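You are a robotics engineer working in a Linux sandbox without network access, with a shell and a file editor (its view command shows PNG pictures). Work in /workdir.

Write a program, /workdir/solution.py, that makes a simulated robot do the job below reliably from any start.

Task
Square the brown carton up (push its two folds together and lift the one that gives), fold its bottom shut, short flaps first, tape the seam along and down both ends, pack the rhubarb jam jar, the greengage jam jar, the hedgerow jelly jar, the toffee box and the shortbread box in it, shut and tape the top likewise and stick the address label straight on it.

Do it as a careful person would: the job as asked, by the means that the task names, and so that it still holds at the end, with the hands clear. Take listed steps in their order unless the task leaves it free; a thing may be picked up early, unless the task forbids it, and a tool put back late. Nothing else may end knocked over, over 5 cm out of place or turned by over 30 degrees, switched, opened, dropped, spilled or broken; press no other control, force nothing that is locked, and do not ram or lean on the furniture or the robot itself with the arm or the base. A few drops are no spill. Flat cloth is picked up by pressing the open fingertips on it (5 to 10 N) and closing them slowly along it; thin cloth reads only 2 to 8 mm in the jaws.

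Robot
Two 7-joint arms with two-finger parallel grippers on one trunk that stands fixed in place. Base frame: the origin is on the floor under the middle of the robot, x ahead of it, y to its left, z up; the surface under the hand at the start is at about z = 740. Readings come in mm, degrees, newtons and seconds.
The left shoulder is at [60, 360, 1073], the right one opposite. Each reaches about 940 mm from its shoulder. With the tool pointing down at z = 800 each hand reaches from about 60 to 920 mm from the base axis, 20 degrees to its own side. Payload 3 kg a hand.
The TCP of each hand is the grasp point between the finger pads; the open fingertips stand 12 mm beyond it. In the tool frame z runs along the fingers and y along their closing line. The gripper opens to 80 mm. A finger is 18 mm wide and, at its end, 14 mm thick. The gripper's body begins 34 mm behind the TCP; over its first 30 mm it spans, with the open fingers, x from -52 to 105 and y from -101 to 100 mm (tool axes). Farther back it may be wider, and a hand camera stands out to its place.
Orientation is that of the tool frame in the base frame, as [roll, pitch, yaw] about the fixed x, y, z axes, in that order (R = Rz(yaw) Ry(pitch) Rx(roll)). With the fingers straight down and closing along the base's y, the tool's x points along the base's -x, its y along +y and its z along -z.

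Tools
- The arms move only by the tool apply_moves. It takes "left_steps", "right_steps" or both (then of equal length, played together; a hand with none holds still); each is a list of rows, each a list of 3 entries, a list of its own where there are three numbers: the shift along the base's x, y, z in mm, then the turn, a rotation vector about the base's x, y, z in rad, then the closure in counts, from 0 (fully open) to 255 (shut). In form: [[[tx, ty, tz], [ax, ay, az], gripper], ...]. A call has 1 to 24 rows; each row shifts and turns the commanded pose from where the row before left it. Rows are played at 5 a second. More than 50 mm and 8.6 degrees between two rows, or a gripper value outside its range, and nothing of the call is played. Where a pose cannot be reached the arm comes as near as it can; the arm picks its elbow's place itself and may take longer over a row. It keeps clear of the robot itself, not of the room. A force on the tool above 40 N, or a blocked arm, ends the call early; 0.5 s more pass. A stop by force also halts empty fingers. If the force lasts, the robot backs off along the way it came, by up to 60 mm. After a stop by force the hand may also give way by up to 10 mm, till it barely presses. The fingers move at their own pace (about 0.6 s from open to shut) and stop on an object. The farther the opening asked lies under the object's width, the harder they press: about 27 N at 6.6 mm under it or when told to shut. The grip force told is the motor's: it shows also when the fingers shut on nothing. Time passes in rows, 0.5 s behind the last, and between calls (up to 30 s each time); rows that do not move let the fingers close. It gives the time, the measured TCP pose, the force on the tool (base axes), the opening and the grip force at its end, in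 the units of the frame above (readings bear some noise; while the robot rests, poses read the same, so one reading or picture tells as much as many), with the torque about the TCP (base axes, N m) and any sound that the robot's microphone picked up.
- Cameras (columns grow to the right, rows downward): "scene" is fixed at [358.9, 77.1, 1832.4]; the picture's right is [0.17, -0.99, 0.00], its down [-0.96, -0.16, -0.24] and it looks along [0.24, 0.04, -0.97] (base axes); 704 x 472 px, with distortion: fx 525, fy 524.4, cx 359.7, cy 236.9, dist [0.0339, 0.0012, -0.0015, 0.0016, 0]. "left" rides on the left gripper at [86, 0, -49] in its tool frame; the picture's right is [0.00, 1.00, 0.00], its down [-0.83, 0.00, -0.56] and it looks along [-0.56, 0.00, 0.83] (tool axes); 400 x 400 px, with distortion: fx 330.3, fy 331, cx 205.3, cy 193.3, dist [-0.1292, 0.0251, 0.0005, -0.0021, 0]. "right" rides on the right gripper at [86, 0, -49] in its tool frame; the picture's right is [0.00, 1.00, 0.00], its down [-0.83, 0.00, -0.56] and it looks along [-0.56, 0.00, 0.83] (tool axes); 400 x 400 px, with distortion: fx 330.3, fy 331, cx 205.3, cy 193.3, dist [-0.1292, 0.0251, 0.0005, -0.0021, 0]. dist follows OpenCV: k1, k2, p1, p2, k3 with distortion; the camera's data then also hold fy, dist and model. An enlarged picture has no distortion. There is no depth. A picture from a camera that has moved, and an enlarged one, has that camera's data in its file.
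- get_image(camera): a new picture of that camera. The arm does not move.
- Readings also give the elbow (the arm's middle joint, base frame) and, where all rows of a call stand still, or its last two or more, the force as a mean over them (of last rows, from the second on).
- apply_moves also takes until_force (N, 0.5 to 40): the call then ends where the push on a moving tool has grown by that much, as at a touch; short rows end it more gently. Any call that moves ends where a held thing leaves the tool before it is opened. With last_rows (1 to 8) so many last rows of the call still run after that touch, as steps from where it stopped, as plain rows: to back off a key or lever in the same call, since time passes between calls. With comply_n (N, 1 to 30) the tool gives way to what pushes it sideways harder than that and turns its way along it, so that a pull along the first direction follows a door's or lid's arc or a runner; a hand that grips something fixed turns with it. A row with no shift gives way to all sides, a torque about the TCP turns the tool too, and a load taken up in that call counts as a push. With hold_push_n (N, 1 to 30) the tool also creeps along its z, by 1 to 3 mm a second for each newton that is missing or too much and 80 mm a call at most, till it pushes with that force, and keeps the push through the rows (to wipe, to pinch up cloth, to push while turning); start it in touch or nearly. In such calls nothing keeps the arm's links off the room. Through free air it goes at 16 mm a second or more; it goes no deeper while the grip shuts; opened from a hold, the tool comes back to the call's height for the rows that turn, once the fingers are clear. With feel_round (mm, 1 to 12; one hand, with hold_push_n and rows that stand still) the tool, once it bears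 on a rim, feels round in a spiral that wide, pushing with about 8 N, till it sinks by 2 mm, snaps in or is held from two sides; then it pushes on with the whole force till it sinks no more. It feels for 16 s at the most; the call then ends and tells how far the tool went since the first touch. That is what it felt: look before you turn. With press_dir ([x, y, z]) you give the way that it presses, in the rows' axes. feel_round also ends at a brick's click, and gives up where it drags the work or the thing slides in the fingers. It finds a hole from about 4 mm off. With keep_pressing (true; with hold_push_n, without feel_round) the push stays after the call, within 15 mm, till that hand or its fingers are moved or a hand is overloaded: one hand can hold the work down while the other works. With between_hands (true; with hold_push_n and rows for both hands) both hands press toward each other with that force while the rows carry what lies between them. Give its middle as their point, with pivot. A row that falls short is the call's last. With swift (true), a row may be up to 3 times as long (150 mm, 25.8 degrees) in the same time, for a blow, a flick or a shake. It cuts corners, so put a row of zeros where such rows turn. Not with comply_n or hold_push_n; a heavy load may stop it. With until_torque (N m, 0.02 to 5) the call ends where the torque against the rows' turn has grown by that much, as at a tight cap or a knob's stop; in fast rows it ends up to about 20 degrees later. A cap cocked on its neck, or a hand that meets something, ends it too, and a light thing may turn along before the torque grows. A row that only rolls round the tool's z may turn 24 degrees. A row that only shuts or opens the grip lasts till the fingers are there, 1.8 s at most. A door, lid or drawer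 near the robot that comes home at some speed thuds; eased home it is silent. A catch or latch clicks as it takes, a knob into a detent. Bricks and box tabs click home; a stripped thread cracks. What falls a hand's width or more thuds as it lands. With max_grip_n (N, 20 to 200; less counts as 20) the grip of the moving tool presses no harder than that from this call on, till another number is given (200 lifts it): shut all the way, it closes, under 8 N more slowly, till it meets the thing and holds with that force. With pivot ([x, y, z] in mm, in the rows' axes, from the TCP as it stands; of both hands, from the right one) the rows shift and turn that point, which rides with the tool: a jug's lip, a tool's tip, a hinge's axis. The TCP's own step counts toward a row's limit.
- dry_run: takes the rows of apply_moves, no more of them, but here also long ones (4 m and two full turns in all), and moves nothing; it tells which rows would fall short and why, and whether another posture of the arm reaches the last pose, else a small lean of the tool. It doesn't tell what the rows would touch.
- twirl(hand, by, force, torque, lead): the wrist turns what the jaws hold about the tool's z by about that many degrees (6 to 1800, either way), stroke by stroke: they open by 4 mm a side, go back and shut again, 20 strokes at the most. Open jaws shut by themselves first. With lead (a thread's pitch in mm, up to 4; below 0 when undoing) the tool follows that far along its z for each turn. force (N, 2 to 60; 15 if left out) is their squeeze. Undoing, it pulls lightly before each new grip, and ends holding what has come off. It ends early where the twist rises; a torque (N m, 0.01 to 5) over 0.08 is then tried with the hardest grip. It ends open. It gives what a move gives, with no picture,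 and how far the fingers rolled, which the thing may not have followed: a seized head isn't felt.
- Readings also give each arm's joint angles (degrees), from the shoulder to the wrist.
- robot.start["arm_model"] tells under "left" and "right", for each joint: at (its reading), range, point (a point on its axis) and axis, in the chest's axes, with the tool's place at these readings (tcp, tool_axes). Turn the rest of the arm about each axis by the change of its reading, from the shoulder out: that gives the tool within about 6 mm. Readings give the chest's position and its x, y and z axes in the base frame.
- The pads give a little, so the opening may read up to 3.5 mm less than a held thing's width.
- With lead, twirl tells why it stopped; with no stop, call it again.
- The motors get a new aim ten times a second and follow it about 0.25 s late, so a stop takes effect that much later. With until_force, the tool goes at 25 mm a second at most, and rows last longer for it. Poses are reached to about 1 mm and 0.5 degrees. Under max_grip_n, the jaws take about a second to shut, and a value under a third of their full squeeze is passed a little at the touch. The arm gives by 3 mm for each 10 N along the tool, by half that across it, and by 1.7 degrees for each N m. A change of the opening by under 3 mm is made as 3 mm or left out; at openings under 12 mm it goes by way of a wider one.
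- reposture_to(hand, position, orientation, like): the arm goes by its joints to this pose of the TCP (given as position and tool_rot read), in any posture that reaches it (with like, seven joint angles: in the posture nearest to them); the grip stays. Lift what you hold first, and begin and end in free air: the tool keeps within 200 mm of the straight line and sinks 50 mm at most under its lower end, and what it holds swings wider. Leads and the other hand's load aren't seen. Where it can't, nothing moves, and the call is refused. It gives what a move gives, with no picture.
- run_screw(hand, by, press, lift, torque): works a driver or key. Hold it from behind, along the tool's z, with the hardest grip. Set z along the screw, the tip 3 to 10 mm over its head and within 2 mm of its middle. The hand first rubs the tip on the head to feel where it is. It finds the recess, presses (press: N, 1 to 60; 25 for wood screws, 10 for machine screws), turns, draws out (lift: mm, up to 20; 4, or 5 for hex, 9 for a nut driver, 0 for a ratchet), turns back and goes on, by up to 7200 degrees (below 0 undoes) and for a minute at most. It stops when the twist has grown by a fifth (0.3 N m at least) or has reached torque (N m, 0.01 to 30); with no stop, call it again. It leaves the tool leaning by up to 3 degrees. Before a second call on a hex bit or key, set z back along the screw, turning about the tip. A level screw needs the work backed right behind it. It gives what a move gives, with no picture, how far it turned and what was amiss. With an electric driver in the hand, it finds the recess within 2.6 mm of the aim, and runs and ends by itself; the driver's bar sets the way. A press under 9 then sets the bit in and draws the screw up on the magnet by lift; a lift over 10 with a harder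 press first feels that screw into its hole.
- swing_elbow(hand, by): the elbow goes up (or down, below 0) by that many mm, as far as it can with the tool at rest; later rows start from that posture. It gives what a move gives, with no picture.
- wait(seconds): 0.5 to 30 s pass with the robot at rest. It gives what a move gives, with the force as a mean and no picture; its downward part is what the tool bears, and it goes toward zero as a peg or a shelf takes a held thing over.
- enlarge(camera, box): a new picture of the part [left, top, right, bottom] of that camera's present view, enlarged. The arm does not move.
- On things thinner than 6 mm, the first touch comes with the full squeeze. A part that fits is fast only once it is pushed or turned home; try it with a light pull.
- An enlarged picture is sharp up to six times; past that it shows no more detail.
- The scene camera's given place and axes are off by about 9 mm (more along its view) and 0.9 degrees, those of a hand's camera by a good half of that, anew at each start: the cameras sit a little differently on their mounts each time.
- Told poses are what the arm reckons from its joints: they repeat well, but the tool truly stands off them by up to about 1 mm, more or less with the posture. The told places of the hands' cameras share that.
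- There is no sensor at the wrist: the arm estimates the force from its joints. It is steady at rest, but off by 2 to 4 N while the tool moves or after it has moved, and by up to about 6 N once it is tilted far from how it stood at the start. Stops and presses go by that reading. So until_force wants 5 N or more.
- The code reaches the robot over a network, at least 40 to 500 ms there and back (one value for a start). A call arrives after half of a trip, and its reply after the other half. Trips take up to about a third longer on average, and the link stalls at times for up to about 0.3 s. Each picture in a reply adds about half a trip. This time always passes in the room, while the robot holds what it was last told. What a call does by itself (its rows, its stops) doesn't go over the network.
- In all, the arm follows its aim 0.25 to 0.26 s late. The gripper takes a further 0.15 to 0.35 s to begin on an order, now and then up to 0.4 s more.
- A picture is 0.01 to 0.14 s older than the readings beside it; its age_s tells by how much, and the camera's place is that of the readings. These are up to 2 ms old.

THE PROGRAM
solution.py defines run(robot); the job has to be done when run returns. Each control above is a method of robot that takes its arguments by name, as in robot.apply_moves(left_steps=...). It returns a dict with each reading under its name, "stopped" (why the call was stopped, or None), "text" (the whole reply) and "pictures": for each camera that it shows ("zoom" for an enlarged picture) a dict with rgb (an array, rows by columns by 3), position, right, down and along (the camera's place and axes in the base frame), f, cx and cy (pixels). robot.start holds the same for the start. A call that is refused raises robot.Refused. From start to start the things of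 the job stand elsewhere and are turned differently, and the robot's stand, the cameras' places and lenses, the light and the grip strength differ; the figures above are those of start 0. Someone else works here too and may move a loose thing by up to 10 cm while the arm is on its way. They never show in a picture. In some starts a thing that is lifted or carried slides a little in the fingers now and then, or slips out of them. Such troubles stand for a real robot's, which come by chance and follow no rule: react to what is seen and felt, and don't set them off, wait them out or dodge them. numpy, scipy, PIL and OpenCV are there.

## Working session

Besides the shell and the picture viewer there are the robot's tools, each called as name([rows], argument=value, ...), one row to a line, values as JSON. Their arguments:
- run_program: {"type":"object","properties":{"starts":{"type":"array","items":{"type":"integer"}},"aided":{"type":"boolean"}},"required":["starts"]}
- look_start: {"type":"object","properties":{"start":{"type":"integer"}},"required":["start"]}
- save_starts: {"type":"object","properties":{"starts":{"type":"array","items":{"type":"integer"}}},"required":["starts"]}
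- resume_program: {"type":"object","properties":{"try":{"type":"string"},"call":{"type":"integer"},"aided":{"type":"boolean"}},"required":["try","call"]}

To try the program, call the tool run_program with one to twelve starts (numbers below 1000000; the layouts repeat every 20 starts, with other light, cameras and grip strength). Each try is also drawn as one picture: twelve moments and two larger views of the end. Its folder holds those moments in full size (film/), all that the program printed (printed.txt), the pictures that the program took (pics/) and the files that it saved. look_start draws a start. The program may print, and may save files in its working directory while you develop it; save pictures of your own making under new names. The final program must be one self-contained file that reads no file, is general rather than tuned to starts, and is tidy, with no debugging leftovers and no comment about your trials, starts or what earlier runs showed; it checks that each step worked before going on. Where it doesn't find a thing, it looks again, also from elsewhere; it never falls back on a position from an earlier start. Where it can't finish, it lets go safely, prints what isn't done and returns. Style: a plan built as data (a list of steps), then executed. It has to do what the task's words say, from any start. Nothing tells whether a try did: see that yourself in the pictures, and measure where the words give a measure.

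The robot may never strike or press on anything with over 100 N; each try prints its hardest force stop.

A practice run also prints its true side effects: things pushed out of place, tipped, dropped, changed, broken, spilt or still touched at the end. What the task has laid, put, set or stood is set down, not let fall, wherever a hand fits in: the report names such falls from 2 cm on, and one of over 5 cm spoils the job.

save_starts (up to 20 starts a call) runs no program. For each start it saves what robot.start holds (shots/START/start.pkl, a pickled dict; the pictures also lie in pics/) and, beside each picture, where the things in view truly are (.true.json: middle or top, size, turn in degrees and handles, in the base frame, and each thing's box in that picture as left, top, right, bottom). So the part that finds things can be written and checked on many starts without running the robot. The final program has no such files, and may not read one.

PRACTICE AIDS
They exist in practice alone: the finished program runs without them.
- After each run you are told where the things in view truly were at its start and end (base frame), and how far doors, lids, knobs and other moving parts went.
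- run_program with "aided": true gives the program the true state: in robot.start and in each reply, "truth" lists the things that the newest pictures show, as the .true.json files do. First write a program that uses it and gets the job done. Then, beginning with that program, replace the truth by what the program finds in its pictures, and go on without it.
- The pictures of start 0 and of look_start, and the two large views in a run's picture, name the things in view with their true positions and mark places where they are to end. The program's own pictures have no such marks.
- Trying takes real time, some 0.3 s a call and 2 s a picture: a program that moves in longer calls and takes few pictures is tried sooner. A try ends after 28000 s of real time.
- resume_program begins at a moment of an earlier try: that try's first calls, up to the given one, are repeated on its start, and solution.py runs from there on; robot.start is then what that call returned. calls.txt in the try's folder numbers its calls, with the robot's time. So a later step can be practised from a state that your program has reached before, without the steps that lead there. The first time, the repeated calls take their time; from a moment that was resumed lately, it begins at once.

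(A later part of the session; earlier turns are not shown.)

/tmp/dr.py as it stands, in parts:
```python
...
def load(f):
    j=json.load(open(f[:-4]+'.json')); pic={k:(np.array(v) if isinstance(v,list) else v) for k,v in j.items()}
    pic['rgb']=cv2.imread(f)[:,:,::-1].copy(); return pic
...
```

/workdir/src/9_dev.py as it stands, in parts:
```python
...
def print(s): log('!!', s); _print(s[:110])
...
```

View /workdir/runs/099_start122/film.png

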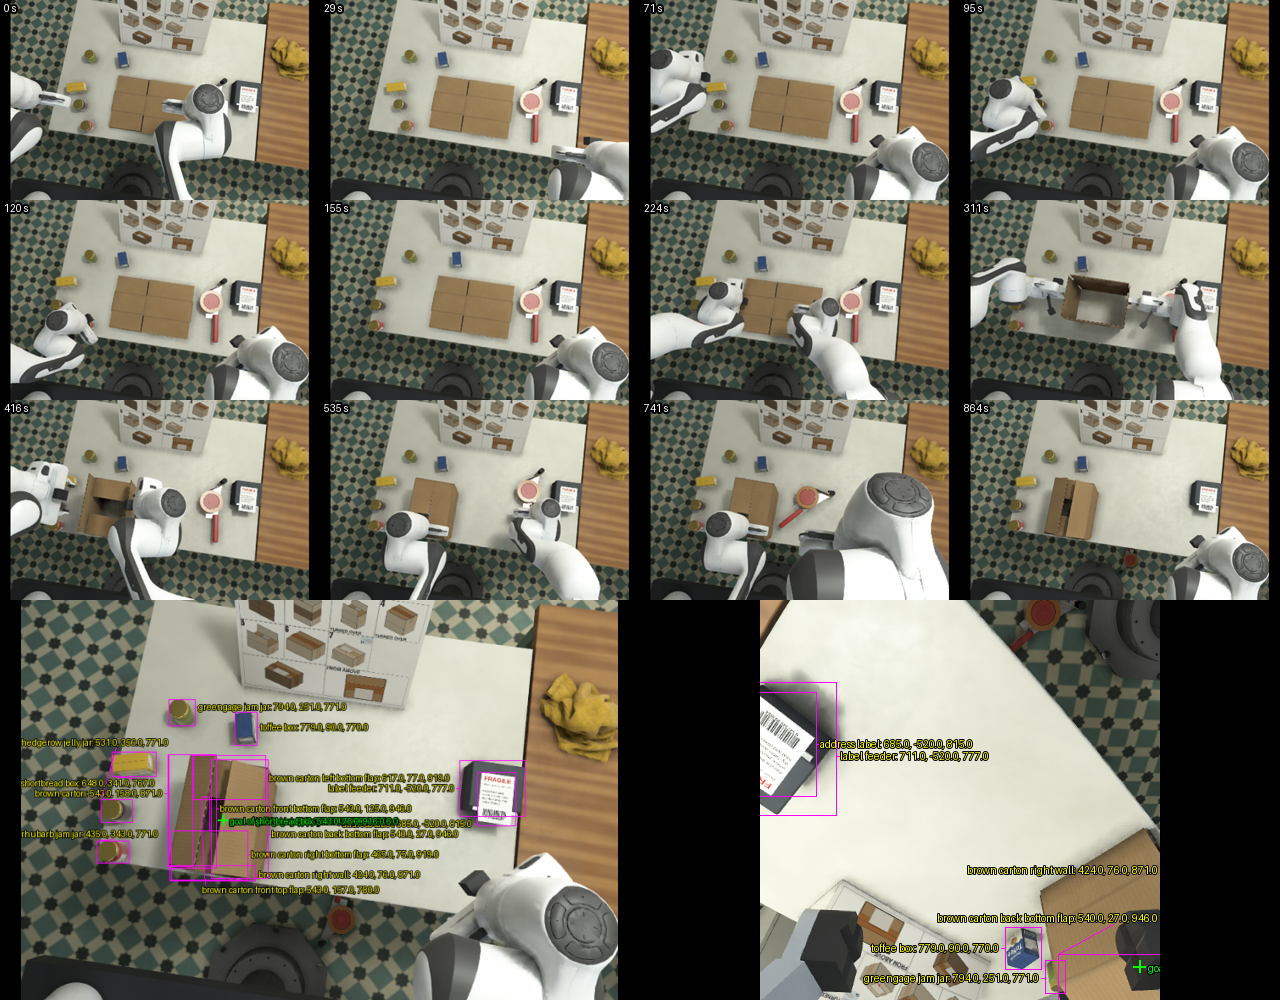

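```bash
cd /workdir && ls runs/099_start122/pics | grep png | tr '\n' ' '; echo; grep -n -E "get_image|reposture" runs/099_start122/calls.txt | awk '{print $1,$2,$4}' | tr '\n' ';' | cut -c1-4000; cat tools/cat.py
```

```text
000_left.png 000_right.png 000_scene.png 002_left.png 003_right.png 006_left.png 007_right.png 012_left.png 015_left.png 017_left.png 021_right.png 024_right.png 026_right.png 032_left.png 035_left.png 037_left.png 040_left.png 043_left.png 045_left.png 057_left.png 059_left.png 071_left.png 073_left.png 076_left.png 087_left.png 089_left.png 092_left.png 098_left.png 101_left.png 102_left.png 103_left.png 104_left.png 106_left.png 107_left.png 110_left.png 112_left.png 123_left.png 127_left.png 130_right.png 138_left.png 142_right.png 161_left.png 165_right.png 179_left.png 183_right.png 193_left.png 196_right.png 207_left.png 210_right.png 224_right.png 227_right.png 230_right.png 244_right.png 258_right.png 261_right.png 263_right.png 265_right.png 268_right.png 290_right.png 293_right.png 295_right.png 297_right.png 299_right.png 315_right.png 318_right.png 320_right.png 322_right.png 332_right.png 334_right.png 336_right.png 358_right.png 361_right.png 364_right.png 366_right.png 372_right.png 374_right.png 390_right.png 393_right.png 395_right.png 397_right.png 402_right.png 406_right.png 408_right.png 410_right.png 415_right.png 418_right.png 420_right.png 422_right.png 
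2:2 3.0 get_image;3:3 3.5 get_image;5:5 6.1 get_image;6:6 6.7 get_image;7:7 9.8 reposture_to;8:8 11.8 reposture_to;10:10 16.2 get_image;12:12 20.9 get_image;14:14 24.9 get_image;17:17 33.5 get_image;19:19 38.1 get_image;21:21 42.3 get_image;23:23 52.0 reposture_to;25:25 55.8 get_image;27:27 59.6 get_image;29:29 62.6 get_image;31:31 66.2 get_image;33:33 71.1 get_image;35:35 73.4 get_image;44:44 89.7 get_image;46:46 92.9 get_image;55:55 108.6 get_image;57:57 111.7 get_image;59:59 114.6 get_image;68:68 131.2 get_image;70:70 134.2 get_image;72:72 139.4 get_image;77:77 149.9 get_image;79:79 155.0 get_image;80:80 155.5 get_image;81:81 156.1 get_image;82:82 156.6 get_image;84:84 160.7 get_image;85:85 161.4 get_image;87:87 164.9 get_image;89:89 169.7 get_image;98:98 186.6 get_image;100:100 190.9 reposture_to;102:102 192.7 get_image;103:103 194.4 reposture_to;105:105 195.8 get_image;110:110 207.9 reposture_to;112:112 209.3 get_image;113:113 211.8 reposture_to;115:115 213.1 get_image;129:129 288.0 reposture_to;131:131 289.7 get_image;132:132 293.0 reposture_to;134:134 294.4 get_image;145:145 324.1 reposture_to;147:147 325.5 get_image;148:148 328.2 reposture_to;150:150 330.3 get_image;157:157 379.6 reposture_to;159:159 381.0 get_image;160:160 383.7 reposture_to;162:162 385.1 get_image;170:170 407.3 reposture_to;172:172 409.0 get_image;173:173 411.1 reposture_to;175:175 412.7 get_image;185:185 469.6 reposture_to;187:187 471.1 get_image;188:188 474.3 reposture_to;190:190 475.7 get_image;192:192 481.6 get_image;205:205 510.8 get_image;209:209 521.7 reposture_to;216:216 546.0 reposture_to;218:218 547.4 get_image;219:219 550.5 reposture_to;221:221 552.0 get_image;223:223 557.6 get_image;225:225 560.3 get_image;227:227 566.2 get_image;241:241 592.9 reposture_to;246:246 600.5 reposture_to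;248:248 601.9 get_image;249:249 604.3 reposture_to;251:251 605.6 get_image;253:253 611.9 get_image;255:255 614.5 get_image;257:257 620.5 get_image;265:265 637.4 reposture_to;270:270 645.5 reposture_to;272:272 646.9 get_image;273:273 649.4 reposture_to;275:275 650.7 get_image;277:277 656.2 get_image;279:279 658.8 get_image;288:288 684.9 get_image;290:290 687.3 get_image;292:292 692.8 get_image;306:306 722.4 reposture_to;311:311 730.1 reposture_to;313:313 731.4 get_image;314:314 734.5 reposture_to;316:316 735.8 get_image;318:318 741.5 get_image;320:320 744.0 get_image;326:326 763.0 get_image;328:328 765.5 get_image;336:336 792.7 reposture_to;341:341 800.5 reposture_to;343:343 801.8 get_image;344:344 804.3 reposture_to;346:346 805.7 get_image;348:348 811.2 get_image;350:350 813.8 get_image;353:353 820.7 reposture_to;355:355 822.1 get_image;356:356 824.4 reposture_to;358:358 825.8 get_image;360:360 831.4 get_image;362:362 833.9 get_image;365:365 841.7 reposture_to;367:367 843.1 get_image;368:368 845.4 reposture_to;370:370 846.9 get_image;372:372 852.5 get_image;374:374 855.0 get_image;
import sys,cv2,numpy as np,glob
# cat.py out cols width files...
out,cols,w=sys.argv[1],int(sys.argv[2]),int(sys.argv[3])
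ims=[]
for f in sys.argv[4:]:
    im=cv2.imread(f); h=int(im.shape[0]*w/im.shape[1]); im=cv2.resize(im,(w,h),interpolation=cv2.INTER_AREA if w<im.shape[1] else cv2.INTER_CUBIC)
    cv2.putText(im,f.split('/')[-1][:-4],(4,16),0,0.5,(0,0,255),1); ims.append(im)
rows=[]
for i in range(0,len(ims),cols):
    r=ims[i:i+cols]; H=max(x.shape[0] for x in r)
    r=[np.pad(x,((0,H-x.shape[0]),(0,0),(0,0))) for x in r]
    while len(r)<cols: r.append(r[0]*0)
    rows.append(np.hstack(r))
cv2.imwrite('/workdir/view/'+out+'.png',np.vstack(rows))
```

```bash
cd /workdir && P=runs/099_start122/pics; python3 tools/cat.py out 6 250 $P/{230,244,265,268,295,299,320,322,332,334,336,364,366,372,374,395,397,402}_right.png; sed -n 190,336p runs/099_start122/calls.txt | awk '{printf "%s %s %s; ", $1,$2,substr($4,1,4)}'; echo; for n in 364 366 372 374 402; do python3 -c "
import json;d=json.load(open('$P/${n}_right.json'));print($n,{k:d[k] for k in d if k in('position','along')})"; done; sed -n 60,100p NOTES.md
```

```text
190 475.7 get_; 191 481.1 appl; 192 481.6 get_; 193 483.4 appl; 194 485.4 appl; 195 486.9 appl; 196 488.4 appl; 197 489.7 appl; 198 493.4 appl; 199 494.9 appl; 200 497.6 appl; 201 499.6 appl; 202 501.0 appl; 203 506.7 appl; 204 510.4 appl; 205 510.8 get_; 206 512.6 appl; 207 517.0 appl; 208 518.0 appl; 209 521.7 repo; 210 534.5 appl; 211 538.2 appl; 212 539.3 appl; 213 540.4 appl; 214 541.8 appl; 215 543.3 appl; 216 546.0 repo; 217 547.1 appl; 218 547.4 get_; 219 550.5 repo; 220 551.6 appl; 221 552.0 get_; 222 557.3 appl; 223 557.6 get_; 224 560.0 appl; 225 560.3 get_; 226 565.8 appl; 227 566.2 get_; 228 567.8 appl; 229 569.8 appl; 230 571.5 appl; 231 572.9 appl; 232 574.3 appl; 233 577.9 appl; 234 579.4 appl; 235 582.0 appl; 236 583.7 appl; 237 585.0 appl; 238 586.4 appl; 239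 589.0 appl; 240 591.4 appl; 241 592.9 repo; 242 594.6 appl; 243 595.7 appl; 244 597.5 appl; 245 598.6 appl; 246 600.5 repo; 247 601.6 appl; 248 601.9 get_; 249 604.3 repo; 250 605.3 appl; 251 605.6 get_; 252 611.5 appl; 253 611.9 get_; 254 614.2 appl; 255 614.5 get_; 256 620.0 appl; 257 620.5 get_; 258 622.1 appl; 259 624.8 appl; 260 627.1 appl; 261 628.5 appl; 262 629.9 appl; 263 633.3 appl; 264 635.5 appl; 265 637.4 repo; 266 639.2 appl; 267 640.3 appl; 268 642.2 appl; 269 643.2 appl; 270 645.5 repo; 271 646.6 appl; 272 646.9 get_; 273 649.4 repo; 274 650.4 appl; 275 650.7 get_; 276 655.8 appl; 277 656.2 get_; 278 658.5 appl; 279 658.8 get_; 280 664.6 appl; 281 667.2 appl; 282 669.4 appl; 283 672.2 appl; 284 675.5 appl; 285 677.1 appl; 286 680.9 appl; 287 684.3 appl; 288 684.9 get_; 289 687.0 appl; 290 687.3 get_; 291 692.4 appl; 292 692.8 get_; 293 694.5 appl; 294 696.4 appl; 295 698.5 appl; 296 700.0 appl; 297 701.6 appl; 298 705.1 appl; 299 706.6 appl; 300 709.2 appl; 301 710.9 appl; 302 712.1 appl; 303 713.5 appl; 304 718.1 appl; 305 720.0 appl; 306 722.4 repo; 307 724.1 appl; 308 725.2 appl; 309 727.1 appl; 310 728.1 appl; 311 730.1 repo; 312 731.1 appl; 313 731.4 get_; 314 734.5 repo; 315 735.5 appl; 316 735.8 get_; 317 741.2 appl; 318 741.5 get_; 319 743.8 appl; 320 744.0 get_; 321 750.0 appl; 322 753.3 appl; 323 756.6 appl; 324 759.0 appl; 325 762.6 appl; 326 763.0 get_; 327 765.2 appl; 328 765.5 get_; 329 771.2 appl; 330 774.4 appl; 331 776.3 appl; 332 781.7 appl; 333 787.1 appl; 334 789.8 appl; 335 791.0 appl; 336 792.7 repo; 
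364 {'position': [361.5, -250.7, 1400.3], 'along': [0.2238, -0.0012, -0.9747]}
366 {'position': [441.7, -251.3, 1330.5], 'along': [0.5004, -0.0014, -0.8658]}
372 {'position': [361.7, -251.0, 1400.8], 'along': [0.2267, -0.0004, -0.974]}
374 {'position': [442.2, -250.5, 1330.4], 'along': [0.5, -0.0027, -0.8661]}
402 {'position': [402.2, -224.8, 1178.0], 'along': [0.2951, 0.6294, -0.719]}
```

View /workdir/view/out.png

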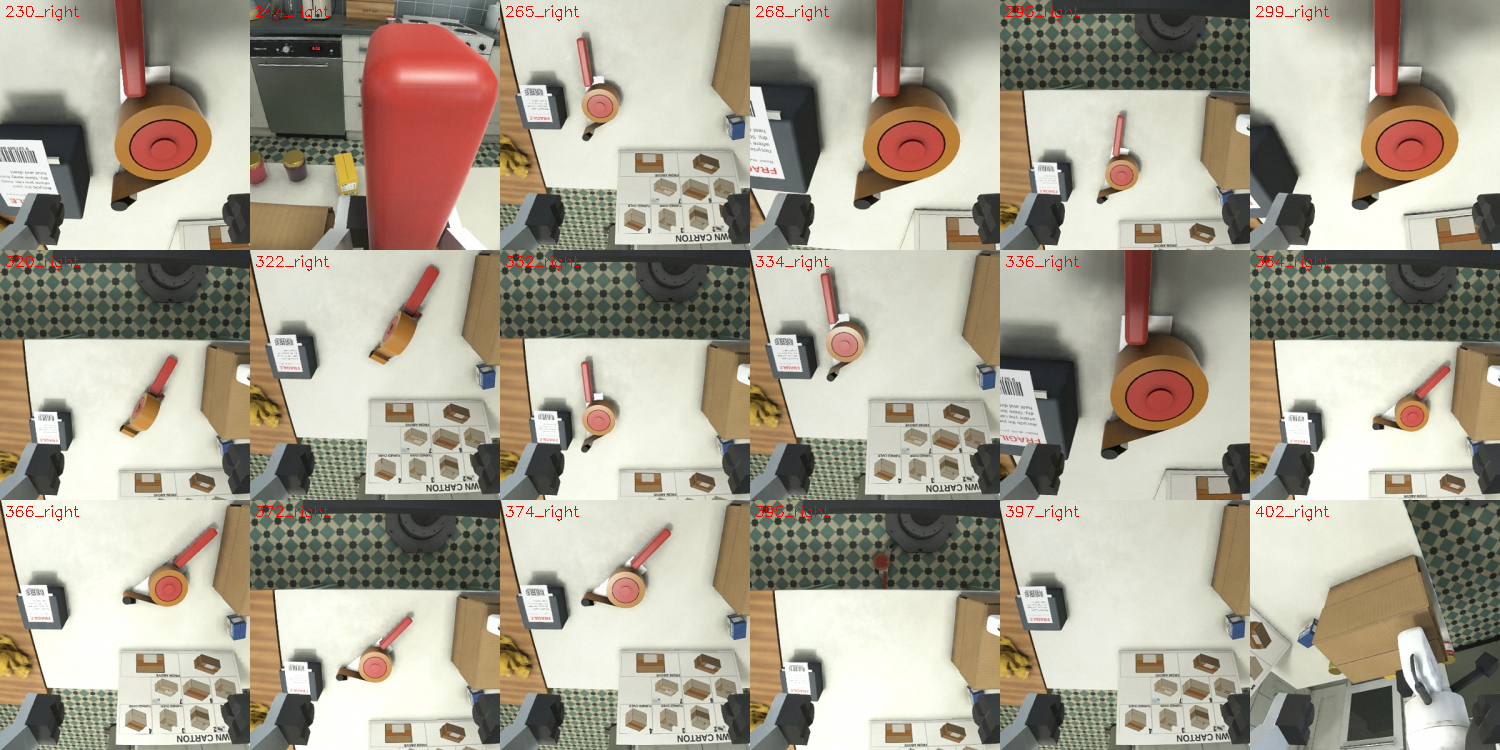

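```bash
cd /workdir; for f in exp_gundrop2 exp_edge2; do echo "#### $f"; cat dev/$f.py; done; grep -h "repo" runs/0[6-9]*/log.txt | grep -i -E "stopp|force on" | cut -c1-330 | head; cat tools/ed.py; grep -n "==" runs/098_start114/log.txt | head -20; ls -la --time-style=full-iso runs/098_start114 runs/097_start114 runs/096_start114 | grep -E "log|solution|^runs"
```

```text
#### exp_gundrop2
def gunlog(job, tag):
    spy = job.arms.robot; t = spy.T['red tape gun']
    yaw = np.degrees(np.arctan2(*(np.subtract(t['centre'], t['handles'][0])[[1, 0]])))
    log('  GUN', tag, f0(np.subtract(t['centre'], TABLE)), 'yaw %.0f' % (yaw - (10.5 if t['tilt'] < 90 else -10.5)), 'tilt', t['tilt'], 'z', f0(np.subtract(t['foot_top_z'], 740)), 'seen', spy.seen['red tape gun'], 'est', job.gun)
_hang, _drag, _search = hang_gun_home, shove_gun, search
def hang_gun_home(job, grasp, flip): log('  HANG', local(job.gun, grasp.p), heading('right', grasp), flip); _hang(job, grasp, flip); gunlog(job, 'hung')
def shove_gun(job, *a): log('  DRAG', job.gun, *a); _drag(job, *a); gunlog(job, 'dragged')
def search(views, shape, spots, yaws=None):
    r = _search(views, shape, spots, yaws)
    if shape.colour == 'tape' or shape.colour == 'red' and len(spots) > 3000: log('   search', shape.colour, len(shape.on), r[0], '%.2f' % r[1])
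    return r
def drop_trial(job, cutrow):
    arms, top = job.arms, BOTTOM_UP
    take_gun(job)
    carton = job.carton
    lifted = moved(arms.aim["right"], 100 * Z)
    if cutrow == 0:
        low = Pose(raised(lifted, 125).p + [20, 0, -10], gun_axes(90) @ down(), SHUT)
        try:
            carry_gun(job, [lifted, raised(low, 220), low]); arms.grip('right', 60); arms.drive('right', [moved(arms.aim['right'], [-130, -25, 0])], step=140, swift=True); arms.wait(1); e = Slipped('edge')
        except Trouble as t: e = t
        log('  DROP edge', e); return free_hand(job, e)
    path = [lifted, Pose(raised(lifted, 280).p + 30 * Y, gun_axes(90) @ down(), SHUT),
                    at(carton, Pose(np.array([160, -225, top + 200]), gun_axes(20) @ down(), SHUT))]
    play, n = arms.play, [0]
    def cutplay(tracks, options):
        tr = tracks['right']; k = cutrow - n[0]; n[0] += len(tr) - 1
        if k >= len(tr) - 1: return play(tracks, options)
        tr = tr[:k + 1] + [opened(p, 28) for p in tr[k + 1:k + 4]]
        play({'right': tr}, options); arms.play = play; arms.grip('right', 45); arms.wait(1.5); arms.grip('right', SHUT)
        raise Slipped('dropped for the test')
    arms.play = cutplay
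    try: carry_gun(job, path); raise Trouble('not dropped')
    except Trouble as e:
        del arms.play; log('  DROP', cutrow, f0(arms.aim['right'].p), e)
        free_hand(job, e)
def square_up(job, attempt):
    arms = job.arms; rng = np.random.default_rng(int(abs(job.gun[0] * 1000)) + int(OPT.get('seed', 0)))
    arms.travel(300, left=aside('left')); arms.reposture('right', aside('right'))
    rows = [int(r) for r in OPT['rows'].split(',')] if 'rows' in OPT else [0, 0, 0, *rng.integers(12, 20, 3)]
    for row in rows:
        for _ in range(3):
            try: drop_trial(job, row); break
            except Trouble as e:
                log('!!', e); draw_in(job)
                if job.held: free_hand(job, e)
        else: raise StopIteration
    fetch_gun(job)
    raise StopIteration
#### exp_edge2
exec(open('/workdir/dev/exp_edge.py').read())
def restand(job, x, y, yaw):
    arms = job.arms
    views, spots = overlook(job, 250, ["right"]), table_spots(job, 1000, 350, 8) - [48, 0]
    job.gun = upright_gun(views, spots); gunlog(job, 'RESTAND')
    grasp = at(job.gun, Pose(92 * Z, down(0 if yaw > -90 and abs(job.gun[2]) < 90 else 180), OPEN))
    arms.travel(220, right=backed(grasp, 45)); arms.drive("right", [grasp], until_force=15); arms.grip("right", SHUT, max_grip_n=30)
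    goal = Pose(np.array([x, y, 95.]), turn(Z, yaw - job.gun[2]) @ grasp.R, SHUT)
    arms.drive("right", arms.route("right", raised(goal, 110), 300), step=25, sweep=6); arms.drive('right', [goal], step=5); arms.grip('right', OPEN)
    arms.drive('right', [raised(arms.aim['right'], 240)], step=20); gunlog(job, 'restood')
def tape_seam(job, attempt, hinge):
    arms = job.arms
    arms.aim = {h: arms.measured(h) for h in HANDS}; arms.aim['right'] = opened(arms.aim['right'], OPEN)
    job.anchor = arms.aim['left']; job.gun_home = job.gun.copy()
    if 'stand' in OPT: restand(job, *map(float, OPT['stand'].split(',')))
    for _ in range(3):
        try: fetch_gun(job); log('  ALL DONE'); break
        except Trouble as e: log('!!', e); draw_in(job)
    raise StopIteration
200 free_hand:1926 repo |r 662,-199,323 F-3,0,2 w28 q15,14,-0,102,3,65,19 (543,193,871 y-179.0 t90) Bb90 Bw92 Fb90 Lb90 Rb90 Rw88 ['heard: thud'] stopped (right hand): the held thing left the tool; the commanded pose is now the measured one
182 free_hand:1926 repo |r 506,-200,313 F-1,-0,1 w27 q2,-12,15,134,11,58,-4 (547,195,871 y179.0 t90) Bb88 Bw91 Fb88 Lb90 Rb90 Rw89 ['heard: thud'] stopped (right hand): the held thing left the tool; the commanded pose is now the measured one
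def sub(f,a,b):
    import glob
    f=glob.glob('/workdir/src/%s*.py'%f)[0]
    s=open(f).read(); assert s.count(a)==1,(f,s.count(a),a); open(f,'w').write(s.replace(a,b,1))
def cut(f,a,b,new):
    import glob
    f=glob.glob('/workdir/src/%s*.py'%f)[0]; s=open(f).read(); i=s.index(a); j=s.index(b,i) if b else len(s); open(f,'w').write(s[:i]+new+s[j:])
1:== 11 tape the bottom @165 t=474 
runs/096_start114:
-rw-r--r--   1 agent agent    2517 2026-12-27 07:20:06.220503351 +0000 log.txt
-rw-r--r--   1 agent agent  106404 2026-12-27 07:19:14.403838585 +0000 solution.py
runs/097_start114:
-rw-r--r--   1 agent agent    5044 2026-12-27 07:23:26.536512927 +0000 log.txt
-rw-r--r--   1 agent agent  106426 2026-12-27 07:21:19.078607654 +0000 solution.py
runs/098_start114:
-rw-r--r--   1 agent agent    5775 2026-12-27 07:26:57.948523034 +0000 log.txt
-rw-r--r--   1 agent agent  106426 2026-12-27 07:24:20.192058484 +0000 solution.py
```

```bash
cd /workdir && cp -r src src_bak_0840 && for r in runs/08[5-7]* runs/089* runs/09[0-8]*; do [ -f $r/log.txt ] && echo "$r $(grep -c hang_gun $r/log.txt) $(grep DEV_ARGS= $r/solution.py | head -1) | $(grep -c '^[0-9]' $r/log.txt)"; done; grep -h -E "hang_gun|lay_gun|carry_gun" runs/094_start106/log.txt runs/092_start106/log.txt | cut -c1-200 | head -30
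```

```text
runs/085_start55 0 DEV_ARGS=['tries=3', 'exp=dev/exp_gundrop.py', 'drops=6'] | 145
runs/085_start56 0 DEV_ARGS=['tries=3', 'exp=dev/exp_gundrop.py', 'drops=6'] | 148
runs/085_start70 0 DEV_ARGS=['tries=3', 'exp=dev/exp_gundrop.py', 'drops=6'] | 155
runs/085_start81 0 DEV_ARGS=['tries=3', 'exp=dev/exp_gundrop.py', 'drops=6'] | 164
runs/086_start52 6 DEV_ARGS=['tries=3', 'exp=dev/exp_gundrop2.py'] | 149
runs/086_start60 2 DEV_ARGS=['tries=3', 'exp=dev/exp_gundrop2.py'] | 126
runs/086_start70 5 DEV_ARGS=['tries=3', 'exp=dev/exp_gundrop2.py'] | 144
runs/086_start79 0 DEV_ARGS=['tries=3', 'exp=dev/exp_gundrop2.py'] | 125
runs/087_start52 6 DEV_ARGS=['tries=3', 'exp=dev/exp_gundrop2.py'] | 135
runs/087_start57 6 DEV_ARGS=['tries=3', 'exp=dev/exp_gundrop2.py'] | 153
runs/087_start70 4 DEV_ARGS=['tries=3', 'exp=dev/exp_gundrop2.py'] | 196
runs/087_start79 0 DEV_ARGS=['tries=3', 'exp=dev/exp_gundrop2.py'] | 106
runs/089_start101 0 DEV_ARGS=['tries=3', 'until=12', 'tape=2'] | 191
runs/089_start102 0 DEV_ARGS=['tries=3', 'until=12', 'tape=2'] | 251
runs/089_start103 0 DEV_ARGS=['tries=3', 'until=12', 'tape=2'] | 264
runs/089_start106 0 DEV_ARGS=['tries=3', 'until=12', 'tape=2'] | 162
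runs/090_start102 0 DEV_ARGS=['tries=3', 'until=12', 'tape=1', 'from=089_start102:11', 'exp=dev/exp_cut.py'] | 50
runs/091_start102 0 DEV_ARGS=['tries=3', 'until=12', 'tape=1', 'from=089_start102:11', 'exp=dev/exp_cut.py'] | 75
runs/092_start102 0 DEV_ARGS=['tries=3', 'exp=dev/exp_deep.py'] | 412
runs/092_start103 0 DEV_ARGS=['tries=3', 'exp=dev/exp_deep.py'] | 396
runs/092_start106 4 DEV_ARGS=['tries=3', 'exp=dev/exp_deep.py'] | 660
runs/092_start84 0 DEV_ARGS=['tries=3', 'exp=dev/exp_deep.py'] | 406
runs/094_start106 4 DEV_ARGS=['tries=3', 'exp=dev/exp_edge.py'] | 228
runs/094_start113 14 DEV_ARGS=['tries=3', 'exp=dev/exp_edge.py'] | 347
runs/094_start114 2 DEV_ARGS=['tries=3', 'exp=dev/exp_edge.py'] | 192
runs/094_start115 0 DEV_ARGS=['tries=3', 'exp=dev/exp_edge.py'] | 190
runs/095_start114 0 DEV_ARGS=['tries=3', 'exp=dev/exp_edge2.py', 'from=094_start114:11'] | 2
runs/096_start114 0 DEV_ARGS=['tries=3', 'exp=dev/exp_edge2.py', 'from=094_start114:11'] | 11
runs/097_start114 0 DEV_ARGS=['tries=3', 'exp=dev/exp_edge2.py', 'from=094_start114:11', 'stand=480,-220,160'] | 25
runs/098_start114 2 DEV_ARGS=['tries=3', 'exp=dev/exp_edge2.py', 'from=094_start114:11', 'stand=520,-280,-85'] | 28
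215 hang_gun:1538 appl |r 437,-152,88 F-0,0,0 w50 q9,11,18,150,-9,20,40 (546,191,871 y180.0 t90) Bb90 Bw92 Fb90 Lb90 Rb90 Rw88 ['stops so far: 1, the hardest at 40 N'] 
216 hang_gun:1540 appl |r 437,-152,28 F-1,1,-1 w50 q15,22,10,147,-18,12,47 (546,191,871 y180.0 t90) Bb90 Bw92 Fb90 Lb90 Rb90 Rw88 ['stops so far: 1, the hardest at 40 N'] 
218 carry_gun:1504 appl |r 435,-261,378 F-1,0,-4 w22g20 q6,-30,8,141,4,69,12 (546,190,871 y180.0 t90) Bb90 Bw92 Fb90 Lb90 Rb90 Rw88 ['stops so far: 1, the hardest at 40 N'] 
220 lay_gun:1526 appl |r 656,-261,308 F-1,-0,-3 w22g20 q3,11,7,108,-2,62,11 (546,190,871 y180.0 t90) Bb88 Bw92 Fb88 Lb90 Rb90 Rw88 ['stops so far: 1, the hardest at 40 N'] 
221 lay_gun:1528 appl |r 434,-260,31 F-1,0,4 w22g20 q9,17,4,156,-7,7,20 (546,190,871 y180.0 t90) Bb88 Bw92 Fb88 Lb90 Rb90 Rw88 ['stops so far: 1, the hardest at 40 N'] 
245 hang_gun:1538 appl |r 471,-116,85 F0,0,0 w50 q10,21,17,131,12,43,36 (546,190,871 y180.0 t90) Bb88 Bw92 Fb88 Lb90 Rb90 Rw88 ['stops so far: 1, the hardest at 40 N'] 
246 hang_gun:1540 appl |r 452,-108,29 F1,2,0 w50 q11,28,17,133,12,35,36 (546,190,871 y180.0 t90) Bb88 Bw92 Fb88 Rb90 Rw88 ['stops so far: 1, the hardest at 40 N'] 
248 carry_gun:1504 appl |r 433,-260,378 F0,0,-4 w22g20 q6,-31,8,141,4,69,11 (546,190,871 y180.0 t90) Bb88 Bw92 Fb88 Lb90 Rb90 Rw88 ['stops so far: 1, the hardest at 40 N'] 
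250 lay_gun:1526 appl |r 589,-260,286 F-1,-0,-4 w22g20 q3,1,8,124,-0,55,11 (546,190,871 y180.0 t90) Bb85 Bw92 Fb86 Lb90 Rb90 Rw88 ['stops so far: 1, the hardest at 40 N'] 
251 lay_gun:1528 appl |r 434,-260,31 F-2,-1,5 w22g20 q10,17,3,156,-7,6,20 (547,190,871 y180.0 t90) Bb85 Bw92 Fb86 Lb90 Rb90 Rw88 ['stops so far: 1, the hardest at 40 N'] 
263 carry_gun:1504 appl |r 537,-224,109 F-0,2,-0 w22g20 q-20,39,11,124,77,88,-71 <red  -27,17,6 t90> (547,190,871 y180.0 t90) Bb85 Bw92 Fb86 Lb90 Rb90 Rw88 ['stops so far: 1, the hardest at 40 N'] 
223 carry_gun:1504 appl |r 546,-216,96 F-0,0,1 w0g16 q3,20,11,131,16,38,6 (545,190,871 y180.0 t90) Bb88 Bw92 Fb88 Lb90 Rb90 Rw88 ['stops so far: 1, the hardest at 40 N'] stopped in row 5 (right hand):
247 carry_gun:1504 appl |r 611,-106,191 F-1,2,2 w0g16 q-9,29,24,108,46,64,27 (546,190,871 y180.0 t90) Bb88 Bw92 Fb88 Lb90 Rb90 Rw88 ['stops so far: 1, the hardest at 40 N'] stopped in row 16 (right ha
272 hang_gun:1538 appl |r 458,-128,88 F-1,0,1 w50 q10,14,19,144,-12,22,74 (546,191,871 y180.0 t90) Bb90 Bw92 Fb90 Lb90 Rb90 Rw88 ['stops so far: 1, the hardest at 40 N'] 
273 hang_gun:1540 appl |r 458,-128,28 F-2,0,0 w50 q15,25,12,142,-19,15,79 (546,191,871 y180.0 t90) Bb90 Bw92 Fb90 Lb90 Rb90 Rw88 ['stops so far: 1, the hardest at 40 N'] 
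275 carry_gun:1504 appl |r 434,-261,378 F0,0,-3 w22g20 q8,-30,6,141,3,69,12 (546,191,871 y180.0 t90) Bb90 Bw92 Fb90 Lb90 Rb90 Rw88 ['stops so far: 1, the hardest at 40 N'] 
277 lay_gun:1526 appl |r 656,-261,308 F-1,-0,-4 w22g20 q5,11,5,108,-1,61,10 (546,191,871 y180.0 t90) Bb88 Bw92 Fb88 Lb90 Rb90 Rw88 ['stops so far: 1, the hardest at 40 N'] 
278 lay_gun:1528 appl |r 434,-261,32 F-1,-0,-1 w22g21 q11,17,3,156,-5,8,18 (546,190,871 y180.0 t90) Bb88 Bw92 Fb88 Lb90 Rb90 Rw88 ['stops so far: 1, the hardest at 40 N'] 
291 carry_gun:1504 appl |r 699,-87,230 F-0,1,0 w22g20 q-16,42,28,98,79,71,38 <red  -30,17,5 t93> (546,191,871 y180.0 t90) Bb90 Bw92 Fb90 Lb90 Rb90 Rw88 ['stops so far: 1, the hardest at 40 N'] 
292 carry_gun:1504 appl |r 708,102,303 F-1,2,0 w22g20 q-0,46,35,85,88,54,46 <red  -29,17,5 t96> (546,191,871 y180.0 t90) Bb90 Bw92 Fb90 Lb90 Rb90 Rw88 ['stops so far: 1, the hardest at 40 N'] 
326 carry_gun:1504 appl |r 700,-86,229 F-3,2,-0 w22g19 q-16,43,29,98,78,70,38 <red  -28,17,4 t95> (546,191,871 y180.0 t90) Bb90 Bw92 Fb90 Lb90 Rb90 Rw88 ['stops so far: 1, the hardest at 40 N'] 
327 carry_gun:1504 appl |r 709,103,304 F-1,1,1 w22g20 q-1,47,36,84,87,54,46 <red  -28,17,4 t98> (546,191,871 y180.0 t90) Bb90 Bw92 Fb90 Lb90 Rb90 Rw88 ['stops so far: 1, the hardest at 40 N'] 
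361 carry_gun:1504 appl |r 535,-266,239 F-0,-1,-4 w22g20 q-36,-5,46,138,14,46,-5 <red  -30,18,9 t18> (547,192,871 y180.0 t90) Bb90 Bw92 Fb90 Lb90 Rb90 ['stops so far: 1, the hardest at 40 N'] 
362 carry_gun:1504 appl |r 540,-278,229 F0,-1,-4 w22g20 q-37,-3,47,137,3,45,2 <red  -29,17,10 t19> (547,192,871 y180.0 t90) Bb90 Bw92 Fb90 Lb90 Rb90 ['stops so far: 1, the hardest at 40 N'] 
539 carry_gun:1504 appl |r 695,-86,227 F-1,2,-0 w22g20 q-9,42,20,95,76,77,38 <red  -30,18,2 t88> (540,185,792 y-1.0 t90) Bt90 Bw92 Fb90 Ft90 Lb90 Lt90 Lw88 ['stops so far: 1, the hardest at 40 N'] 
540 carry_gun:1504 appl |r 708,103,230 F-0,2,0 w22g20 q5,53,28,81,89,60,42 <red  -30,18,2 t94> (540,185,792 y-1.0 t90) Bt90 Bw92 Fb90 Ft90 Lb90 Lt90 Lw88 ['stops so far: 1, the hardest at 40 N'] 
572 carry_gun:1504 appl |r 538,-270,233 F-2,-0,-4 w22g20 q-19,-3,28,138,10,45,-3 <red  -31,18,11 t20> (541,185,792 y-1.0 t90) Bt90 Bw92 Fb90 Ft90 Lt90 Rt90 ['stops so far: 1, the hardest at 40 N'] 
573 carry_gun:1504 appl |r 542,-281,230 F0,-0,-4 w22g20 q-19,-2,28,137,1,45,4 <red  -31,18,11 t18> (541,185,792 y-1.0 t90) Bt90 Bw92 Fb90 Ft90 Lt90 Rt90 ['stops so far: 1, the hardest at 40 N'] 
627 carry_gun:1504 appl |r 707,-88,227 F-1,2,0 w22g20 q-9,43,20,94,80,77,40 <red  -30,18,3 t94> (541,184,792 y-1.0 t90) Bt90 Bw92 Fb90 Ft90 Lb90 Lt90 Lw88 ['stops so far: 1, the hardest at 40 N'] 
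628 carry_gun:1504 appl |r 710,102,230 F-1,1,1 w22g20 q5,53,26,81,90,60,42 <red  -30,17,3 t97> (541,184,792 y-1.0 t90) Bt90 Bw92 Fb90 Ft90 Lb90 Lt90 Lw88 ['stops so far: 1, the hardest at 40 N'] 
```

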